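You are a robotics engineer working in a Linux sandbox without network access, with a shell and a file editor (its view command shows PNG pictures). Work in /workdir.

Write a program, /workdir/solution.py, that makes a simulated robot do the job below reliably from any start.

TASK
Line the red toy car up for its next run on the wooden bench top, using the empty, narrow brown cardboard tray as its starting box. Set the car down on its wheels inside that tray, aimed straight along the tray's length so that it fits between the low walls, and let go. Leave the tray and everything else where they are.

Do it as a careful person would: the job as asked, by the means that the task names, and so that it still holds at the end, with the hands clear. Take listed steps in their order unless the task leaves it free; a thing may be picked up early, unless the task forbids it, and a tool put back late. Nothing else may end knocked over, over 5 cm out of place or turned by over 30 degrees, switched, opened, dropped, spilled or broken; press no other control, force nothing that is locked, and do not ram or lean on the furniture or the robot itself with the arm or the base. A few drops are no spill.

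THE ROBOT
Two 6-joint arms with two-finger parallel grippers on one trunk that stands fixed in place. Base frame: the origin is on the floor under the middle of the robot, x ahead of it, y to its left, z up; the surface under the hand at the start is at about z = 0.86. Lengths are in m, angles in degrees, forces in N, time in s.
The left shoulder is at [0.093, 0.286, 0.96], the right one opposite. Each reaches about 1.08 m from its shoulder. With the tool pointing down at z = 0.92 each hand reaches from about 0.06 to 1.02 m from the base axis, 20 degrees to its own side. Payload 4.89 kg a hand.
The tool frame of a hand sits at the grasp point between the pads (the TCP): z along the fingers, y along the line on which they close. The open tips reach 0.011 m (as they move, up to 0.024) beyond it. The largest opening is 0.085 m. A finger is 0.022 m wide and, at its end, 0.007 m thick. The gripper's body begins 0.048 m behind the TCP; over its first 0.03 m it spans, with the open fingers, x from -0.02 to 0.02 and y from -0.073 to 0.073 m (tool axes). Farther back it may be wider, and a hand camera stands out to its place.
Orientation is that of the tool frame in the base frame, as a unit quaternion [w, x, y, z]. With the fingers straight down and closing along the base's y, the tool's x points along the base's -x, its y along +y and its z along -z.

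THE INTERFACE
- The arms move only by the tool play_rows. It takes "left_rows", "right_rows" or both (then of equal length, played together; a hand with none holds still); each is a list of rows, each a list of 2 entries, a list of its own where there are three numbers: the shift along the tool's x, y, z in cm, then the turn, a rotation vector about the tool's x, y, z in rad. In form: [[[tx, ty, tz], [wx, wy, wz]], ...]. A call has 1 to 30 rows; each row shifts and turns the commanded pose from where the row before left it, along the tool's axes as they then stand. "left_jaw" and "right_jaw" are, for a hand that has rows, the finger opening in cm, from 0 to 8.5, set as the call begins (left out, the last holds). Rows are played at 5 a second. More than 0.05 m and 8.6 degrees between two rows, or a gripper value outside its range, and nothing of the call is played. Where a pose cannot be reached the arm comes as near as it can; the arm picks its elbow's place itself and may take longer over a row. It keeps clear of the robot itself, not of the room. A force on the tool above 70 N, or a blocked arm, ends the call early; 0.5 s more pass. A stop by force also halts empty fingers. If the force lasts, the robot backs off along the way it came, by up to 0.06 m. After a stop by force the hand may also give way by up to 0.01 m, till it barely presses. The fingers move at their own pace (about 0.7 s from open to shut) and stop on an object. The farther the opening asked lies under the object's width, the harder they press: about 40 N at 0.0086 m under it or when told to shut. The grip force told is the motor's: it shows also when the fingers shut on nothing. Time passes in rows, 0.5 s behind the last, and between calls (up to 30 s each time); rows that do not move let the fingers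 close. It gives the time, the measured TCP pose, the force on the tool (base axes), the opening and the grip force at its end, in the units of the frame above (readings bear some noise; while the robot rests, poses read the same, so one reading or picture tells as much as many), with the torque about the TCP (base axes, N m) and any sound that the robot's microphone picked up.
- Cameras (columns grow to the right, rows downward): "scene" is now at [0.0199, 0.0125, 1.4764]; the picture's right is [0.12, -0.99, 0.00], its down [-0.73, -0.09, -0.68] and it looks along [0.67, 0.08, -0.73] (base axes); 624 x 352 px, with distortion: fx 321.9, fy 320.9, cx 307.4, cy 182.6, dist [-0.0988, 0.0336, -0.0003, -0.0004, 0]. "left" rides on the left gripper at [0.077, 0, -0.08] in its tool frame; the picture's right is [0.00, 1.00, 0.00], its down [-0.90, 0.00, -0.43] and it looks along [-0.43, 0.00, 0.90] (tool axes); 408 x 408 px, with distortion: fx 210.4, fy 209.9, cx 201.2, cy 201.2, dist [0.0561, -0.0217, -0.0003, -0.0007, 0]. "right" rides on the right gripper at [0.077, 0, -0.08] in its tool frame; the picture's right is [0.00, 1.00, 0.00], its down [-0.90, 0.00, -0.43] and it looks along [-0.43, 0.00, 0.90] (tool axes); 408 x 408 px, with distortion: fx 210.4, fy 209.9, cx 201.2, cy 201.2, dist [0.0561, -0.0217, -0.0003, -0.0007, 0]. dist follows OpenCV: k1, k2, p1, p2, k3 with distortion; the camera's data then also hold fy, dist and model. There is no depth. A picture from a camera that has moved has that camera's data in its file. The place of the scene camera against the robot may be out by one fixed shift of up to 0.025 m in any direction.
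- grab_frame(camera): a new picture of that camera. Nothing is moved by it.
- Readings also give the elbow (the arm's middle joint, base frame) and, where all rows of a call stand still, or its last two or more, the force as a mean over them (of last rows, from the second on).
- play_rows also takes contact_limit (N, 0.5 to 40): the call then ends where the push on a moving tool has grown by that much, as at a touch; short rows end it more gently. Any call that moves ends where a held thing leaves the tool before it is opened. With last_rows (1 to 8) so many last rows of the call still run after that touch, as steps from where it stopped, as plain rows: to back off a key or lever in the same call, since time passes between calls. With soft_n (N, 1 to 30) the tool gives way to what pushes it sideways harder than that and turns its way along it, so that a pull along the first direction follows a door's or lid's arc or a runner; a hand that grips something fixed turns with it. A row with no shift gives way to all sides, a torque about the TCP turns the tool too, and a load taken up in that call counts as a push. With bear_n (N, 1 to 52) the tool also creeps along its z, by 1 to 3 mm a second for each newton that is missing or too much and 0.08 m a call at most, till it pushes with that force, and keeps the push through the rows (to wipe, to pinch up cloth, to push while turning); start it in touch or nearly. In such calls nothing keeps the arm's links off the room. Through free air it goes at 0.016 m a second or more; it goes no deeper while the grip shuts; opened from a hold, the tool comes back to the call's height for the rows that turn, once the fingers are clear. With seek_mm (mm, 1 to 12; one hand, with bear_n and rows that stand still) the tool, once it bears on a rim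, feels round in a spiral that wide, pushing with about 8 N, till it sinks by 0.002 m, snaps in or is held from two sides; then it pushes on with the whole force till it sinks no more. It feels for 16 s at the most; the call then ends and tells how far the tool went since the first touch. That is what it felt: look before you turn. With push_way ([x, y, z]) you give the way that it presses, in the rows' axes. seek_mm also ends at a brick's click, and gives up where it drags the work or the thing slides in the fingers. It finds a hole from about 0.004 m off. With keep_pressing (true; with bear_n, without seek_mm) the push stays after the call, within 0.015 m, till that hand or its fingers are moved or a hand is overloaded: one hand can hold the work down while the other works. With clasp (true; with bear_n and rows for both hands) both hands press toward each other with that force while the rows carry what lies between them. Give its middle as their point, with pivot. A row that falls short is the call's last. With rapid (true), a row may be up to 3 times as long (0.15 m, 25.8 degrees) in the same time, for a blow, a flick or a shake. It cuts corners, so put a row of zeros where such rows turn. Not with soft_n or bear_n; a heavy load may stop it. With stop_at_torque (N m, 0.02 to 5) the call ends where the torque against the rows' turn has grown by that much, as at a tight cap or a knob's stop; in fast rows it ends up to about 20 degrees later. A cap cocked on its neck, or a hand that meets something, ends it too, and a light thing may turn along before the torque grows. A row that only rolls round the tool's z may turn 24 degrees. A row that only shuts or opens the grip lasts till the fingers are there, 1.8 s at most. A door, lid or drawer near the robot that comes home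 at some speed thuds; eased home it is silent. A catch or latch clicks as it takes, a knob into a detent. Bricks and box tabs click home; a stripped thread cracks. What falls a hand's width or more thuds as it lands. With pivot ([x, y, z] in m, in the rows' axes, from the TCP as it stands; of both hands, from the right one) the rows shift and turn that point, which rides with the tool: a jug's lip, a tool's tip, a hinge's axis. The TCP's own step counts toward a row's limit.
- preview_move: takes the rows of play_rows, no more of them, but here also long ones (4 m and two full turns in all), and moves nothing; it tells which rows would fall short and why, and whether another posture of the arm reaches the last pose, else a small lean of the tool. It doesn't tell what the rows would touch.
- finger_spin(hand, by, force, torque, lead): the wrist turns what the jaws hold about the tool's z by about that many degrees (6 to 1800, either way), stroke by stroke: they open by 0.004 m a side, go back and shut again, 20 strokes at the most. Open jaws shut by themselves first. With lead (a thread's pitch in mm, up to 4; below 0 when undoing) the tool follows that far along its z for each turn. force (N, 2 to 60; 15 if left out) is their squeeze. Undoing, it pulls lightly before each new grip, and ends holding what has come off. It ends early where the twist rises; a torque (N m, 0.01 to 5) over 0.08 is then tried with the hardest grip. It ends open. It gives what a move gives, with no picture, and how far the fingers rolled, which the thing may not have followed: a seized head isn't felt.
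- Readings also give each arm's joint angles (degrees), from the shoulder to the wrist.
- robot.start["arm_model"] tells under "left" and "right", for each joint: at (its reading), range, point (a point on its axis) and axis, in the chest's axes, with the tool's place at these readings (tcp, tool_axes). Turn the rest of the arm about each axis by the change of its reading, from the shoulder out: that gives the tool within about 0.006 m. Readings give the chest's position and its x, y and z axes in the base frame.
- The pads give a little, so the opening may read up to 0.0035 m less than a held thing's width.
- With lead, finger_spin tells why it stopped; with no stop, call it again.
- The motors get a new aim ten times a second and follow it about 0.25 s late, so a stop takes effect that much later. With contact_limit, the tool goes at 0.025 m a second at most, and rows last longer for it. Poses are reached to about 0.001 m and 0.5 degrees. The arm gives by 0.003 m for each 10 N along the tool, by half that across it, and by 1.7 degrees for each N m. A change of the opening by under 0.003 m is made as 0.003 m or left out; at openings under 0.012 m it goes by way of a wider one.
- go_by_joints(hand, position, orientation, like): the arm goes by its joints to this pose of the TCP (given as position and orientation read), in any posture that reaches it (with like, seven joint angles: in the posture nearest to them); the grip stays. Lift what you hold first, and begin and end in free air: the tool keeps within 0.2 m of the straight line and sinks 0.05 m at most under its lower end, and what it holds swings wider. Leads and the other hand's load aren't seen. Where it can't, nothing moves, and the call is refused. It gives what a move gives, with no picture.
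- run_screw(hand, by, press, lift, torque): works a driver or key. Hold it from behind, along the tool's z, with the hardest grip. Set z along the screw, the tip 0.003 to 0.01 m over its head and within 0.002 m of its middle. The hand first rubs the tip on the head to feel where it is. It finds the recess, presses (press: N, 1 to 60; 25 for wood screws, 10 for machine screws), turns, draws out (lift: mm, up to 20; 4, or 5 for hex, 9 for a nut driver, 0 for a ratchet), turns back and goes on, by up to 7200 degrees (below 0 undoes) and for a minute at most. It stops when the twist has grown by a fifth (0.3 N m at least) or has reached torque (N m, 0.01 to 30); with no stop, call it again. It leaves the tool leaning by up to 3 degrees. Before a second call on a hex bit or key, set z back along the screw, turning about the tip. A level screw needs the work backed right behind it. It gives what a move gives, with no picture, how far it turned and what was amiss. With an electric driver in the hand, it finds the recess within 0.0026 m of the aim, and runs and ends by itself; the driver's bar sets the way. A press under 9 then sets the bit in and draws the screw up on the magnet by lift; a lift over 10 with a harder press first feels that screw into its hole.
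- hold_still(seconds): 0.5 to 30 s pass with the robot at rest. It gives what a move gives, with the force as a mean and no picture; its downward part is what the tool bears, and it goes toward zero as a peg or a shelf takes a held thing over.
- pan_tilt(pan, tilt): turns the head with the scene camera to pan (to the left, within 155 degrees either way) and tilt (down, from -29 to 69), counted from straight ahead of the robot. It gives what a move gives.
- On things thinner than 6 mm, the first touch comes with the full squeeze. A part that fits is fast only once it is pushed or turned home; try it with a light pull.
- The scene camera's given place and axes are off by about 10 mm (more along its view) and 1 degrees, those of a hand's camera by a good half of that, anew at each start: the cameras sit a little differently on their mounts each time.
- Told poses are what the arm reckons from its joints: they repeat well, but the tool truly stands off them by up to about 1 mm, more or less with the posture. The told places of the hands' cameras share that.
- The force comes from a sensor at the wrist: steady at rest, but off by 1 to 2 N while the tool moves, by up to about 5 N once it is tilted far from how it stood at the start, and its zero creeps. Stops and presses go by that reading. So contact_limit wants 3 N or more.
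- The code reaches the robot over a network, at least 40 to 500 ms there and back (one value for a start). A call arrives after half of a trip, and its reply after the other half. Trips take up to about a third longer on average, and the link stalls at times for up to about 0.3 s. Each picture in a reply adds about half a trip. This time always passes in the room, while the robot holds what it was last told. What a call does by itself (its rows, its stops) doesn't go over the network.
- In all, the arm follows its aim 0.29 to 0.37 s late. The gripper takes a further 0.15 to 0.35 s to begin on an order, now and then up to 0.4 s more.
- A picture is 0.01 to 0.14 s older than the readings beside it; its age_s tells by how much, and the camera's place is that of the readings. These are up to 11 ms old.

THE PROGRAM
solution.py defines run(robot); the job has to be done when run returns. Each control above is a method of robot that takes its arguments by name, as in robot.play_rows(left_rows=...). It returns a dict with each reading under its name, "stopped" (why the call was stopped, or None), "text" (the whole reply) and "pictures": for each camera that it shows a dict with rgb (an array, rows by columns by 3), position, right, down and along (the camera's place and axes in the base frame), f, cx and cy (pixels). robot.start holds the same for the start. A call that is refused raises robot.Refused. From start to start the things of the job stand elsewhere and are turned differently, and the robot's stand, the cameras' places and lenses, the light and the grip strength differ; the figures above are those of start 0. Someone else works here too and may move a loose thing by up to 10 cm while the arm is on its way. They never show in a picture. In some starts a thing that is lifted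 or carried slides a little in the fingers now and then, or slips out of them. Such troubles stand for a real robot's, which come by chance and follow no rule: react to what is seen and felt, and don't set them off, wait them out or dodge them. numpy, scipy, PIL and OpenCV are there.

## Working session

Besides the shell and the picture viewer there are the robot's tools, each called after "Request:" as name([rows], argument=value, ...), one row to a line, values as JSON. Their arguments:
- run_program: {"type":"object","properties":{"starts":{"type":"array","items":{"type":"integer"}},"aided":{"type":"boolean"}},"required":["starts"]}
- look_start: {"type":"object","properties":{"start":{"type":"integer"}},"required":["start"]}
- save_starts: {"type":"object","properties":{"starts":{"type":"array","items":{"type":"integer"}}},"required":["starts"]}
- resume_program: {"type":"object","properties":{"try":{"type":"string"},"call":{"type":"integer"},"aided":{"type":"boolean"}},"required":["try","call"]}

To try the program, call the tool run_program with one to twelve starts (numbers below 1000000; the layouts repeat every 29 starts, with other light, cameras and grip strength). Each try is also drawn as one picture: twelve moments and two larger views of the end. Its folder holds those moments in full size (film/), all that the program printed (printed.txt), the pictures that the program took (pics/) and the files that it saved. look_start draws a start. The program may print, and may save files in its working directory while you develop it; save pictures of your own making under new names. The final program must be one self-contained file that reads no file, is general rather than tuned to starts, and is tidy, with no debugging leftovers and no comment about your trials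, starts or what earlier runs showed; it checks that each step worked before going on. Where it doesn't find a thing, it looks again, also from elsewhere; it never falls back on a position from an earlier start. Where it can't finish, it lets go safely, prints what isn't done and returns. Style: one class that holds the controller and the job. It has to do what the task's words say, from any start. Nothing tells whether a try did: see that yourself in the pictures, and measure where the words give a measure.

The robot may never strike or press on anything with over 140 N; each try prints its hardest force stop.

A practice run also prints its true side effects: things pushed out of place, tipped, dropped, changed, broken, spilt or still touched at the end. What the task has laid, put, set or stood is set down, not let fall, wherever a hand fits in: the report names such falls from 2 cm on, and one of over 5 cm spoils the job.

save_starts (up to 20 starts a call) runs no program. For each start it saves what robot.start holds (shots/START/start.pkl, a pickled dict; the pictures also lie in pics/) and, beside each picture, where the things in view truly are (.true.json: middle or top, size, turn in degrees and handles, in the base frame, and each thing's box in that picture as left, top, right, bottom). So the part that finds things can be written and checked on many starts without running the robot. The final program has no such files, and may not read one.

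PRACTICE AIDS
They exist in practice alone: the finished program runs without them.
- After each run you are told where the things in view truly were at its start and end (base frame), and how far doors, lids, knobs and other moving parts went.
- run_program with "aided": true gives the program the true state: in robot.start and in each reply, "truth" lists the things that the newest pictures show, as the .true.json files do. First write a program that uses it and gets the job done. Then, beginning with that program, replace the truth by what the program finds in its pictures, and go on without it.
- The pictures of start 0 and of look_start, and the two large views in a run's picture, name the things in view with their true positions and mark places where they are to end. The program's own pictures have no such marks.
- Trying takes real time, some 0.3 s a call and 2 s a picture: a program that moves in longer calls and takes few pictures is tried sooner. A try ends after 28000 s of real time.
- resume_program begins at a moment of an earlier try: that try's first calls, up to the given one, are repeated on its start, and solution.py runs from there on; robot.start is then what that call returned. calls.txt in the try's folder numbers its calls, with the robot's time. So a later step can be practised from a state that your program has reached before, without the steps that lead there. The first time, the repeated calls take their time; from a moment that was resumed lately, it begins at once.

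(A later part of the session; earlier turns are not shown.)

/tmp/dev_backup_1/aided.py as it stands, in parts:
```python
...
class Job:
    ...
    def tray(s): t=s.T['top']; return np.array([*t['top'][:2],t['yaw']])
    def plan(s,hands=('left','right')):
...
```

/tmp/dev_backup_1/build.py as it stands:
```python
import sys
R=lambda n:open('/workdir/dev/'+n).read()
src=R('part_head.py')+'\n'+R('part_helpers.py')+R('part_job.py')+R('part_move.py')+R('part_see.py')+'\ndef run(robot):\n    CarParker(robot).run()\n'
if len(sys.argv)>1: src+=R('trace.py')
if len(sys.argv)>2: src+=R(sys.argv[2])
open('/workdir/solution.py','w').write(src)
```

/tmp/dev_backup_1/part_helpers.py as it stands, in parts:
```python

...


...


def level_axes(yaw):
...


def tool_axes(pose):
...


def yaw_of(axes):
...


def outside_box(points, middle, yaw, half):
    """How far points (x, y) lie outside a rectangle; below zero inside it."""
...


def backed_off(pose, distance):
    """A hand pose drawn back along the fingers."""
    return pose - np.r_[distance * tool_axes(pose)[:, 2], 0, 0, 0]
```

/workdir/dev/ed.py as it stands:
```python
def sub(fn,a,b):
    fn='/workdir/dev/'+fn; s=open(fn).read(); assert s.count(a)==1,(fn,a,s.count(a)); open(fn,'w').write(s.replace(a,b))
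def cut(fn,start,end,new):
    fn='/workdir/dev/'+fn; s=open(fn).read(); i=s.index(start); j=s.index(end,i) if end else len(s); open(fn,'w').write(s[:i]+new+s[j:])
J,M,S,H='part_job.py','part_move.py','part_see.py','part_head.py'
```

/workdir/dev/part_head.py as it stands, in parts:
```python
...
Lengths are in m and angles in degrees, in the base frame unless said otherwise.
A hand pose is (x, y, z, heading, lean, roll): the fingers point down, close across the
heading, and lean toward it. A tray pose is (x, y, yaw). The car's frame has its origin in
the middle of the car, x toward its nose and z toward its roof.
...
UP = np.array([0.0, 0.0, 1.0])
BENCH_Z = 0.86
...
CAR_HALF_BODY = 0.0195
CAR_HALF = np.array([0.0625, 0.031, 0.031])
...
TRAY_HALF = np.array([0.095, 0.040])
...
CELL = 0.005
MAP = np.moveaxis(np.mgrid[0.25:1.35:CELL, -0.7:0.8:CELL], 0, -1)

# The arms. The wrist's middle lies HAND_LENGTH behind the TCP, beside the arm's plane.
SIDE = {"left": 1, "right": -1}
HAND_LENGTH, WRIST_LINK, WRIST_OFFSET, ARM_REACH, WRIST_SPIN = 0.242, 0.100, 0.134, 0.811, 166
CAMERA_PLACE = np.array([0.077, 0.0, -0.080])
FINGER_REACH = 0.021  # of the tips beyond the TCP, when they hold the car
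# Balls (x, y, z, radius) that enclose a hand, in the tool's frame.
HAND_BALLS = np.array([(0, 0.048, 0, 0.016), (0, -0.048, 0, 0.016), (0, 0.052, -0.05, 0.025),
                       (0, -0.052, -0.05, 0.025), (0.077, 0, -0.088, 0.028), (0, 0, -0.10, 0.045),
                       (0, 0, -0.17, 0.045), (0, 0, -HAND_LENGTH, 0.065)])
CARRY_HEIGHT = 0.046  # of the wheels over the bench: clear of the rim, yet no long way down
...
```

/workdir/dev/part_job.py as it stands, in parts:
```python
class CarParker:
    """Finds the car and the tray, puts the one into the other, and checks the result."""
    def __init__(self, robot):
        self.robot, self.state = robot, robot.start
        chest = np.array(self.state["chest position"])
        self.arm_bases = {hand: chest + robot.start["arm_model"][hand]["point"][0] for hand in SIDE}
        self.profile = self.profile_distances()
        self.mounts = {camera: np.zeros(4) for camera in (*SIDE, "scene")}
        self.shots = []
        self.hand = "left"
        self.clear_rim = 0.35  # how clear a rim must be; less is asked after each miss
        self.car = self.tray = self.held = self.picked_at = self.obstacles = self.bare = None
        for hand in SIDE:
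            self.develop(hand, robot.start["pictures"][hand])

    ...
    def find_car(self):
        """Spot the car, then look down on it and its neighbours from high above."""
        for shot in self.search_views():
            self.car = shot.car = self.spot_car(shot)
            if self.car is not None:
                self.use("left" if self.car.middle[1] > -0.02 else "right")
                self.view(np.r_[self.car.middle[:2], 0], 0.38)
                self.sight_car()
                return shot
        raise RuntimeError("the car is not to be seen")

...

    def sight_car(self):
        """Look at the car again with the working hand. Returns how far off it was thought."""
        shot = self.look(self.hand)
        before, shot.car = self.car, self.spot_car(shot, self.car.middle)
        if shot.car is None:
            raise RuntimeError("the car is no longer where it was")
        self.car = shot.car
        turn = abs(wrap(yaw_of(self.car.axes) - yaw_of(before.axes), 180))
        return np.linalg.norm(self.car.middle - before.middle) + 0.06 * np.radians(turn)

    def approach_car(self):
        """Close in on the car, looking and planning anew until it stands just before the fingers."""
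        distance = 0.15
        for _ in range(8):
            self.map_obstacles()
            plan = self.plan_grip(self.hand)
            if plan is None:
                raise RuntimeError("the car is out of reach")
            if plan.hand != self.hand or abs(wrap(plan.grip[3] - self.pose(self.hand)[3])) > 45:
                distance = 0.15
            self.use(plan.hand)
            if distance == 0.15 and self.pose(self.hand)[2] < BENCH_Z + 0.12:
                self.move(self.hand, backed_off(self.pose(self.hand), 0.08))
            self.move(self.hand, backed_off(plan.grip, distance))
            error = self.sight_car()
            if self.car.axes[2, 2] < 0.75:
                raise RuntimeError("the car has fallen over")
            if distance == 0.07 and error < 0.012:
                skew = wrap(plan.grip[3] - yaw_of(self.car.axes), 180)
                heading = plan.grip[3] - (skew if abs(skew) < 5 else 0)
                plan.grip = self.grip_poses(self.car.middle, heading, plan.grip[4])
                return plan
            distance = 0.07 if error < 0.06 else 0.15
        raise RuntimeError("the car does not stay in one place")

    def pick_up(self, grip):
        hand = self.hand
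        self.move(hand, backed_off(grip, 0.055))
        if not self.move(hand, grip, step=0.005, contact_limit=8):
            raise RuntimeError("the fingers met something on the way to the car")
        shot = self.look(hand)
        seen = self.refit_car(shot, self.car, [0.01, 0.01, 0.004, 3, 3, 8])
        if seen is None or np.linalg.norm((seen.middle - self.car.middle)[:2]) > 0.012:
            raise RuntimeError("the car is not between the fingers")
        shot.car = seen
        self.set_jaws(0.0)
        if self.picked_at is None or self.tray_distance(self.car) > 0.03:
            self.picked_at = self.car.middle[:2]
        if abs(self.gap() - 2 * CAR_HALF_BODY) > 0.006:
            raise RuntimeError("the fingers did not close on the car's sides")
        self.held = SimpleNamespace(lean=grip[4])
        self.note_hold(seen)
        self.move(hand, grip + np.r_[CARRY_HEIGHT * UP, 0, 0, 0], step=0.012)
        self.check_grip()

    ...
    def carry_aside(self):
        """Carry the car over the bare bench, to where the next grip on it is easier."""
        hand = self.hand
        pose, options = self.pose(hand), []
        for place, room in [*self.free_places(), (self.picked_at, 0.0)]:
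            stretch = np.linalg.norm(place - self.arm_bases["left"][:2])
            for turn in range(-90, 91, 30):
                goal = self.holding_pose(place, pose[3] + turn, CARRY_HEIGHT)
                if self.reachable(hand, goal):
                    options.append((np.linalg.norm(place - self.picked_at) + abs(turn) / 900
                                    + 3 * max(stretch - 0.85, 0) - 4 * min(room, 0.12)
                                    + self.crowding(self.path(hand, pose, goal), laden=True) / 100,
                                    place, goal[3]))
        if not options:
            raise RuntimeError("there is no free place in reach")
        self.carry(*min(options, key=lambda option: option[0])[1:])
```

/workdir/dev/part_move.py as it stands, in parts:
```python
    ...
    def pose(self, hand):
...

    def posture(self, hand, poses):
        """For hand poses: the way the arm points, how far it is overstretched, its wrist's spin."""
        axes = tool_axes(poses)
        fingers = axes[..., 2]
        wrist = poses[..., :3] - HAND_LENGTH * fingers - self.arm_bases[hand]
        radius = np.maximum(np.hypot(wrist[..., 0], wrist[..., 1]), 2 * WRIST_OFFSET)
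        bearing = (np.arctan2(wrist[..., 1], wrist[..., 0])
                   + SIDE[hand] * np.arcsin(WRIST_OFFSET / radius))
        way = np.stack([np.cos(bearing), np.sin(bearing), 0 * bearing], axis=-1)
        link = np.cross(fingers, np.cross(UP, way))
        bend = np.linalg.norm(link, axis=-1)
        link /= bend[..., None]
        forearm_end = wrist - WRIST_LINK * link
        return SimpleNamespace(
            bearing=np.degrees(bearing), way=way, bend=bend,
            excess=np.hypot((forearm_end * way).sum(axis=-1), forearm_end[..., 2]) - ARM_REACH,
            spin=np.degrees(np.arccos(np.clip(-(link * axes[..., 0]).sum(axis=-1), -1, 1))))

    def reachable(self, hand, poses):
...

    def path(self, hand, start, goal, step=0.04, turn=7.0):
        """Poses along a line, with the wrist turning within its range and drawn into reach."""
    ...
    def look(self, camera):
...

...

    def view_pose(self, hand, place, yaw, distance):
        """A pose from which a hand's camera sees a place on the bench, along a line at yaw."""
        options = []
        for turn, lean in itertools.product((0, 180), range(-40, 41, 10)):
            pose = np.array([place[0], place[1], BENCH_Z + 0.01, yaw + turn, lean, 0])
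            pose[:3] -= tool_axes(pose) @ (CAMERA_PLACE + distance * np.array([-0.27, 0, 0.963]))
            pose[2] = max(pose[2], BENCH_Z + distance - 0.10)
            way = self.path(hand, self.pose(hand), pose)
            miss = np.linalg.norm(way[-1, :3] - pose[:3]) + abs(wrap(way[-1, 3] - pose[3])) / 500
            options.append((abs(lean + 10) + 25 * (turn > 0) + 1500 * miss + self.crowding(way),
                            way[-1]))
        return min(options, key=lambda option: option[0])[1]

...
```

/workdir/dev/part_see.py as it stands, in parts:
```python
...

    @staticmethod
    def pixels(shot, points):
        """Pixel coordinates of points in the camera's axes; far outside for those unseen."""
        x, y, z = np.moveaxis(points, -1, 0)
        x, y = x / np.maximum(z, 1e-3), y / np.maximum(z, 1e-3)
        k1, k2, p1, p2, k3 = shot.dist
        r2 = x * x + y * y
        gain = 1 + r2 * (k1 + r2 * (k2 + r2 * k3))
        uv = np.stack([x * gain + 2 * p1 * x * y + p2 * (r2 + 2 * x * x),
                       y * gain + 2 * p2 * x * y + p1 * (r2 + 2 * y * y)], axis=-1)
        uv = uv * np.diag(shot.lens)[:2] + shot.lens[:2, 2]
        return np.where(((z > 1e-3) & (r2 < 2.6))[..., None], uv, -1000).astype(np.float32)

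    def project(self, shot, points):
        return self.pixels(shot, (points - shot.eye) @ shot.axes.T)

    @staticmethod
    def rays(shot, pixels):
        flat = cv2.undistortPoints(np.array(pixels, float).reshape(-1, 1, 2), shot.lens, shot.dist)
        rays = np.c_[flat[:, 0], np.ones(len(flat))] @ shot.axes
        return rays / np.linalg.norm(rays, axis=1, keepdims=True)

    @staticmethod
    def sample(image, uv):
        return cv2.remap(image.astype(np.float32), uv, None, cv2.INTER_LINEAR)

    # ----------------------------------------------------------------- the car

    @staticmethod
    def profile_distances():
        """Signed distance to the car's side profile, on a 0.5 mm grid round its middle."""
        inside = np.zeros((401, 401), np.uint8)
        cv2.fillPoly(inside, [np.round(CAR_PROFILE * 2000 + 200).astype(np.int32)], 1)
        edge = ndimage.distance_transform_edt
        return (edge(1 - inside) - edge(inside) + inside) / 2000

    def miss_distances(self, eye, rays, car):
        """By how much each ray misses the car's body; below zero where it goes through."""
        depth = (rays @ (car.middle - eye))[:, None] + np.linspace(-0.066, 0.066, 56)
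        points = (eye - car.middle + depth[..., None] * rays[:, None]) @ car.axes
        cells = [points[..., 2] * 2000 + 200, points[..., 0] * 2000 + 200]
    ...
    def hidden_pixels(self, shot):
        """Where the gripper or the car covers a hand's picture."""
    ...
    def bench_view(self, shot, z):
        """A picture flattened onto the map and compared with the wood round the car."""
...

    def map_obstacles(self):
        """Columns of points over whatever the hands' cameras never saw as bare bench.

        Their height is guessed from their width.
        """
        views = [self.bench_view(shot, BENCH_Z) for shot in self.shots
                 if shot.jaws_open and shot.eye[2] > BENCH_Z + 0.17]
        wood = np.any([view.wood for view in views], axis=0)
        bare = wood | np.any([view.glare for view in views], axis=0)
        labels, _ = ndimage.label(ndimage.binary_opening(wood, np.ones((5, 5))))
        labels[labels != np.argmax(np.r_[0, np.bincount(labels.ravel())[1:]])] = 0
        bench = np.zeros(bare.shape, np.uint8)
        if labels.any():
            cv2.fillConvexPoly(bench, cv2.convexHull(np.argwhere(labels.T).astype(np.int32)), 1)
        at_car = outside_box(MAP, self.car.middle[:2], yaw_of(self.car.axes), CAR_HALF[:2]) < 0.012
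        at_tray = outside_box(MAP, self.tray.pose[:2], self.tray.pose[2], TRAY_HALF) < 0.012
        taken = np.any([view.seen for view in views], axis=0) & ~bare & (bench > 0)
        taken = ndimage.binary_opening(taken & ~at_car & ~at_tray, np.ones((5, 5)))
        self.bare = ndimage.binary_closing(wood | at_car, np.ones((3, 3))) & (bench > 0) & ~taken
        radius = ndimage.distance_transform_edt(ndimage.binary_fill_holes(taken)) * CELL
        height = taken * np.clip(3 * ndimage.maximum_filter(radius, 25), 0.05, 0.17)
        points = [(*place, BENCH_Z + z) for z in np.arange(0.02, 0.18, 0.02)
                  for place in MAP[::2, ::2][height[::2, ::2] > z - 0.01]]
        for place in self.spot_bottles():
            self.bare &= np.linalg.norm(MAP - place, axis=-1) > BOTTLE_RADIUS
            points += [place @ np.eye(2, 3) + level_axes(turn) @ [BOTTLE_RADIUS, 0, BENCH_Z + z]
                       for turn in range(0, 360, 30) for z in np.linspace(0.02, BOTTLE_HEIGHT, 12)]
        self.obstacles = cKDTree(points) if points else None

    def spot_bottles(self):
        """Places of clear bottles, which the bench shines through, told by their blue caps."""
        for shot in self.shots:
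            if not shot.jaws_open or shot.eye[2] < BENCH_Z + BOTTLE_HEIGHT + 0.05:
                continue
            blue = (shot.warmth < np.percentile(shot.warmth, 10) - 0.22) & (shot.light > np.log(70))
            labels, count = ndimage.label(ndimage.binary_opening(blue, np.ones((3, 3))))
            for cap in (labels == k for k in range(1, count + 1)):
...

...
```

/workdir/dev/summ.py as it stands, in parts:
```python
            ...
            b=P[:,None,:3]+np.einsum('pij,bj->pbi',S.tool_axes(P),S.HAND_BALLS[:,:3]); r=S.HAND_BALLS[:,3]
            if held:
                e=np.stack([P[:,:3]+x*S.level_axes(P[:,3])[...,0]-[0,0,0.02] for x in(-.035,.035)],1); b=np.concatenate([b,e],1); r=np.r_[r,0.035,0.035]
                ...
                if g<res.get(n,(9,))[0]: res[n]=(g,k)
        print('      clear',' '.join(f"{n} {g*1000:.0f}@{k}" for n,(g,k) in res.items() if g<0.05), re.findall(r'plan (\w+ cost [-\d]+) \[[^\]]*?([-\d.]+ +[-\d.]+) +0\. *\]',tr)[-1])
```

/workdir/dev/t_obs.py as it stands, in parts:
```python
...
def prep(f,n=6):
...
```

View /workdir/runs/011_start44/film.png

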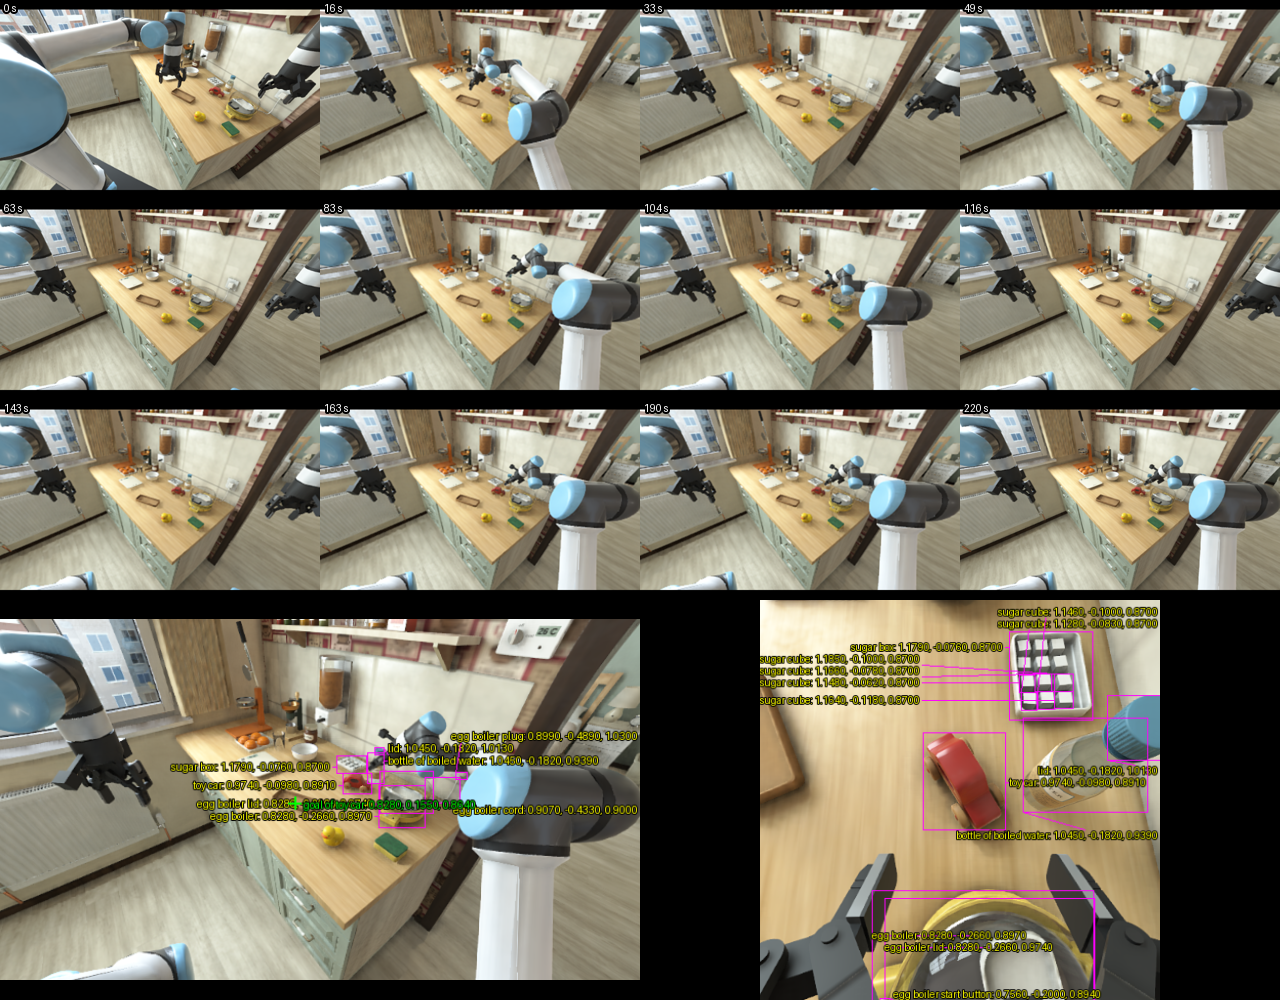

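```bash
cd /workdir/dev; python3 - <<'E'
from ed import *
cut(H,'# The arms.','CAMERA_PLACE','''# The arms. The wrist's middle lies HAND_LENGTH behind the TCP, beside the arm's plane.
SIDE = {"left": 1, "right": -1}
UPPER_ARM, FOREARM, ARM_REACH = 0.425, 0.392, 0.811
HAND_LENGTH, WRIST_LINK, WRIST_OFFSET, WRIST_SPIN = 0.242, 0.100, 0.134, 166
LINK_RADIUS = 0.055
''')
sub(H,'''they close across the''' if False else '''A hand pose is (x, y, z, heading, lean, roll): the fingers point down, close across the
heading, and lean toward it.''','''A hand pose is (x, y, z, heading, lean, roll): the fingers point down, close across the
heading, lean toward it and roll about it.''')
sub(M,'''bearing=np.degrees(bearing), way=way, bend=bend,
            excess=np.hypot((forearm_end * way).sum(axis=-1), forearm_end[..., 2]) - ARM_REACH,''','''bearing=np.degrees(bearing), way=way, bend=bend, forearm_end=forearm_end,
            excess=np.hypot((forearm_end * way).sum(axis=-1), forearm_end[..., 2]) - ARM_REACH,''')
cut(M,'    @staticmethod\n    def grip_poses','    def view_pose','''    @staticmethod
    def grip_poses(middle, heading, lean, roll=0.0):
        """Hand poses with the fingertips between the axles, higher than the tray's rim."""
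        poses = np.stack(np.broadcast_arrays(*middle, heading, lean, roll), axis=-1)
        poses[..., :3] -= FINGER_REACH * tool_axes(poses)[..., 2]
        poses[..., 2] += np.abs(np.sin(np.radians(poses[..., 4:]))) @ [0.011, 0.025] - 0.006
        return poses

    def link_points(self, hand, poses):
        """Points along the wrist's cross link and the forearm, for each hand pose."""
        arm = self.posture(hand, poses)
        span = np.minimum(arm.excess, 0) + ARM_REACH
        slope = (np.arccos((span ** 2 + FOREARM ** 2 - UPPER_ARM ** 2) / (2 * span * FOREARM))
                 - np.arcsin(arm.forearm_end[:, 2] / span))[:, None]
        to_elbow = np.sin(slope) * UP - np.cos(slope) * arm.way
        outward = SIDE[hand] * WRIST_OFFSET * np.cross(UP, arm.way)
        return np.array([self.arm_bases[hand] + arm.forearm_end + out * outward + back * to_elbow
                         for out, back in ((0, 0), (0.5, 0), (1, 0), (1, 0.08), (1, 0.16))])

    def crowding(self, hand, poses, laden=False):
        """A cost that grows as the arm, or the car in its hand, comes near other things."""
        if self.obstacles is None:
            return 0.0
        balls = poses[:, None, :3] + np.einsum("pij,bj->pbi", tool_axes(poses), HAND_BALLS[:, :3])
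        gap = min((self.obstacles.query(balls)[0] - HAND_BALLS[:, 3]).min(),
                  self.obstacles.query(self.link_points(hand, poses))[0].min() - LINK_RADIUS)
        if laden:
            ends = [poses[:, :3] + end * level_axes(poses[:, 3])[..., 0] - 0.02 * UP
                    for end in (-0.035, 0.035)]
            gap = min(gap, self.obstacles.query(ends)[0].min() - 0.04)
        return 2000 * max(0.02 - gap, 0) + 8000 * max(0.004 - gap, 0)

    def plan_grip(self, favoured=None):
        """Choose the hand and grip that take the car to the tray most easily.

        Far off, the fingers must lean to reach it. They may have to take it at a skew or a roll
        as well, so that it swivels or tilts as they shut. A grip that cannot go on to the tray
        is the last choice, and one like a grip that has failed is shunned.
        """
        turn, lean, skew, roll = (a.ravel() for a in np.meshgrid(
            (0, 180), np.arange(-45, 46, 5), np.arange(-30, 31, 10), np.arange(-20, 21, 5)))
        lift = np.r_[CARRY_HEIGHT * UP, 0, 0, 0]
        grips = self.grip_poses(self.car.middle, yaw_of(self.car.axes) + turn + skew, lean, roll)
        strain = np.abs(lean) + 0.4 * np.maximum(lean, 0) + 2.0 * np.abs(skew) + 2.5 * np.abs(roll)
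        for failed in self.failed_grips:
            apart = np.linalg.norm((backed_off(grips, HAND_LENGTH) - failed)[:, :3], axis=1)
            strain += 80 * np.maximum(1 - apart / 0.08, 0)
        options = []
        for hand in SIDE:
            usable = self.reachable(hand, grips) & self.reachable(hand, grips + lift / 2)
            for flip in (0, 180):
                places = self.grip_poses([*self.tray.pose[:2], BENCH_Z + CAR_HALF[2]],
                                         self.tray.pose[2] + flip, lean) + lift
                direct = self.reachable(hand, places)
                cost = strain + 150 * ~direct - 15 * (hand == favoured)
                options += [(cost[k], hand, grips[k], places[k], direct[k])
                            for k in np.flatnonzero(usable)]
        best = None
        for cost, hand, grip, place, direct in sorted(options, key=lambda option: option[0])[:600]:
            if best is not None and cost >= best.cost:
                break
            cost += self.crowding(hand, np.array([backed_off(grip, d) for d in (0, 0.05, 0.1, 0.15)]))
            if direct:
                way = self.path(hand, grip + lift, place)
                cost += 0.5 * len(way) + self.crowding(hand, np.vstack([way, place - lift]), True)
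            if best is None or cost < best.cost:
                best = SimpleNamespace(cost=cost, hand=hand, grip=grip, heading=place[3])
        return best

''')
sub(M,'''            options.append((abs(lean + 10) + 25 * (turn > 0) + 1500 * miss + self.crowding(way),
                            way[-1]))''','''            cost = abs(lean + 10) + 25 * (turn > 0) + 1500 * miss + self.crowding(hand, way)
            options.append((cost, way[-1]))''')
cut('part_helpers.py','def backed_off',None,'''def backed_off(poses, distance):
    """Hand poses drawn back along the fingers."""
    return poses - distance * tool_axes(poses)[..., 2] @ np.eye(3, 6)

''')
sub(J,'''                    options.append((np.linalg.norm(place - self.picked_at) + abs(turn) / 900
                                    + 3 * max(stretch - 0.85, 0) - 4 * min(room, 0.12)
                                    + self.crowding(self.path(hand, pose, goal), laden=True) / 100,
                                    place, goal[3]))''','''                    cost = (np.linalg.norm(place - self.picked_at) + abs(turn) / 900
                            + 3 * max(stretch - 0.85, 0) - 4 * min(room, 0.12)
                            + self.crowding(hand, self.path(hand, pose, goal), True) / 100)
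                    options.append((cost, place, goal[3]))''')
sub(J,'''                self.view(np.r_[self.car.middle[:2], 0], 0.38)
                self.sight_car()
''','''                self.sight_car(self.view(np.r_[self.car.middle[:2], 0], 0.38))
''')
sub(J,'''    def sight_car(self):
        """Look at the car again with the working hand. Returns how far off it was thought."""
        shot = self.look(self.hand)
''','''    def sight_car(self, shot):
        """Find the car again in a hand's picture. Returns how far off it was thought."""
''')
sub(J,'error = self.sight_car()','error = self.sight_car(self.look(self.hand))')
sub(J,'heading, plan.grip[4])','heading, *plan.grip[4:])')
sub(J,'''            raise RuntimeError("the fingers met something''','''            self.failed_grips.append(backed_off(grip, HAND_LENGTH))
            raise RuntimeError("the fingers met something''')
sub(J,'''        if abs(self.gap() - 2 * CAR_HALF_BODY) > 0.006:
''','''        if not -0.006 < self.gap() - 2 * CAR_HALF_BODY < 0.012:
            self.failed_grips.append(backed_off(grip, HAND_LENGTH))
''')
sub(J,'self.shots = []','self.shots, self.failed_grips = [], []')
cut(S,'    def map_obstacles(self):','        for place in self.spot_bottles():','''    def map_obstacles(self):
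        """Columns of points over whatever the hands' cameras never saw as bare bench.

        Their height is guessed from their width.
        """
        def square(size):
            return np.ones((size, size))

        wood = bare = seen = np.zeros(MAP.shape[:2], bool)
        for shot in self.shots:
            if shot.jaws_open and shot.eye[2] > BENCH_Z + 0.17:
                view = self.bench_view(shot, BENCH_Z)
                other = view.seen & ~view.wood & ~view.glare
                shine = view.glare & (ndimage.uniform_filter(1.0 * view.wood - other, 17) > -0.02)
                bare = bare | ndimage.binary_opening(view.wood | shine, square(3))
                wood, seen = wood | view.wood, seen | view.seen
        labels, _ = ndimage.label(ndimage.binary_opening(wood, square(5)))
        labels[labels != np.argmax(np.r_[0, np.bincount(labels.ravel())[1:]])] = 0
        bench = np.zeros(bare.shape, np.uint8)
        if labels.any():
            cv2.fillConvexPoly(bench, cv2.convexHull(np.argwhere(labels.T).astype(np.int32)), 1)
        at_car = outside_box(MAP, self.car.middle[:2], yaw_of(self.car.axes), CAR_HALF[:2]) < 0.012
        at_tray = outside_box(MAP, self.tray.pose[:2], self.tray.pose[2], TRAY_HALF) < 0.012
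        taken = ndimage.binary_opening(seen & ~bare & (bench > 0) & ~at_car & ~at_tray, square(5))
        taken = ndimage.binary_dilation(ndimage.binary_closing(taken, square(5)), iterations=2)
        self.bare = ndimage.binary_closing(wood | at_car, square(3)) & (bench > 0) & ~taken
        radius = ndimage.distance_transform_edt(ndimage.binary_fill_holes(taken)) * CELL
        height = taken * np.clip(3 * ndimage.maximum_filter(radius, 41) - 0.03, 0.05, 0.17)
        points = [(*place, BENCH_Z + z) for z in np.arange(0.02, 0.18, 0.02)
                  for place in MAP[::2, ::2][height[::2, ::2] > z - 0.01]]
''')
sub(S,'''            blue = (shot.warmth < np.percentile(shot.warmth, 10) - 0.22) & (shot.light > np.log(70))
''','''            blue = ((shot.warmth < np.percentile(shot.warmth, 10) - 0.22) & (shot.light > np.log(70))
                    & (shot.tint > shot.warmth - 0.25) & ~self.hidden_pixels(shot))
''')
sub('summ.py',"            if held:","            b=np.concatenate([b,J.link_points(hand,P).transpose(1,0,2)],1); r=np.r_[r,[0.055]*5]\n            if held:")
sub('summ.py',"        res={}","        res={}; J=S.CarParker.__new__(S.CarParker); J.arm_bases={'left':np.array([.06,.42,.96]),'right':np.array([.06,-.42,.96])}")
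sub('summ.py',r"([-\d.]+ +[-\d.]+) +0\. *\]",r"([-\d.]+ +[-\d.]+ +[-\d.]+) *\]")
E
cat > t_plan.py <<'E'
from t_obs import *
import time
np.set_printoptions(precision=3,suppress=True)
ims=[]
for f in sys.argv[1:]:
    j=prep(f,4); t=time.time(); j.map_obstacles(); t1=time.time(); p=j.plan_grip(); print(f[-7:],p.hand,round(p.cost),p.grip,round(p.heading),'t %.2f %.2f'%(t1-t,time.time()-t1))
    im=np.zeros(S.MAP.shape[:2]+(3,),np.uint8); im[j.bare]=(90,140,190)
    ij=lambda p:(int(round((p[1]+0.7)/S.CELL)),int(round((p[0]-0.25)/S.CELL)))
    if j.obstacles is not None:
        for q in j.obstacles.data: cv2.circle(im,ij(q),1,(0,0,int(60+(q[2]-0.86)*1100)),-1)
    im[np.abs(S.outside_box(S.MAP,j.tray.pose[:2],j.tray.pose[2],S.TRAY_HALF))<0.003]=(255,255,255)
    im[np.abs(S.outside_box(S.MAP,j.car.middle[:2],S.yaw_of(j.car.axes),S.CAR_HALF[:2]))<0.003]=(255,0,255)
    if 'egg boiler lid' in j.T: cv2.circle(im,ij(j.T['egg boiler lid']['centre']),18,(0,255,0),1)
    if 'rubber duck' in j.T: cv2.circle(im,ij(j.T['rubber duck']['centre']),8,(0,255,0),1)
    ims.append(np.ascontiguousarray(im[::-1,::-1]))
while len(ims)%4: ims.append(ims[0]*0)
cv2.imwrite('/tmp/map.png',np.vstack([np.hstack(ims[i:i+4]) for i in range(0,len(ims),4)]))
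E
python3 build.py dev; python3 t_plan.py /workdir/runs/011_start*; python3 summ.py 011 | grep clear;  python3 summ.py 010 | grep clear
```

```text
start44 right 93 [   0.966   -0.103    0.916 -106.     -20.      20.   ] -110 t 0.12 0.26
start49 right 16 [  0.904  -0.09    0.908 329.      0.      5.   ] -69 t 0.11 0.06
start50 left 2 [  0.786   0.099   0.906 263.      0.      0.   ] -120 t 0.13 0.05
start51 left 54 [  0.935  -0.016   0.913  91.    -25.    -10.   ] 144 t 0.12 0.05
start52 left 54 [  1.018   0.077   0.909 357.     35.      0.   ] 291 t 0.12 0.04
start53 left 24 [  0.873  -0.054   0.908 332.     15.      0.   ] -55 t 0.11 0.04
start54 left 4 [   0.82     0.059    0.906 -180.       0.       0.   ] -128 t 0.13 0.05
start60 right 34 [  0.956  -0.079   0.909 247.    -25.      0.   ] -129 t 0.12 0.04
start64 left 48 [  0.97   -0.017   0.908 197.    -45.      0.   ] 205 t 0.11 0.04
start69 right 27 [  0.947  -0.097   0.908 349.     15.      0.   ] 66 t 0.14 0.05
      clear boiler -47@48 bottle 13@6 ('right cost 151', '-137.467  -40.       0.')
      clear  ('right cost 2', '329.715   5.      0.')
      clear  ('left cost -12', '83.707  0.     0.')
      clear  ('left cost 44', '101.111 -35.      0.')
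      clear  ('left cost 39', '355.286  35.      0.')
      clear  ('left cost 10', '331.381  15.      0.')
      clear  ('left cost -11', '0.512 0.    0.')
      clear boiler 27@6 bottle 26@6 ('right cost 58', '237.364 -20.      0.')
      clear boiler 3@6 ('right cost 22', '16.894 25.     0.')
      clear boiler 33@7 bottle 36@8 ('right cost 12', '349.099  15.      0.')
```

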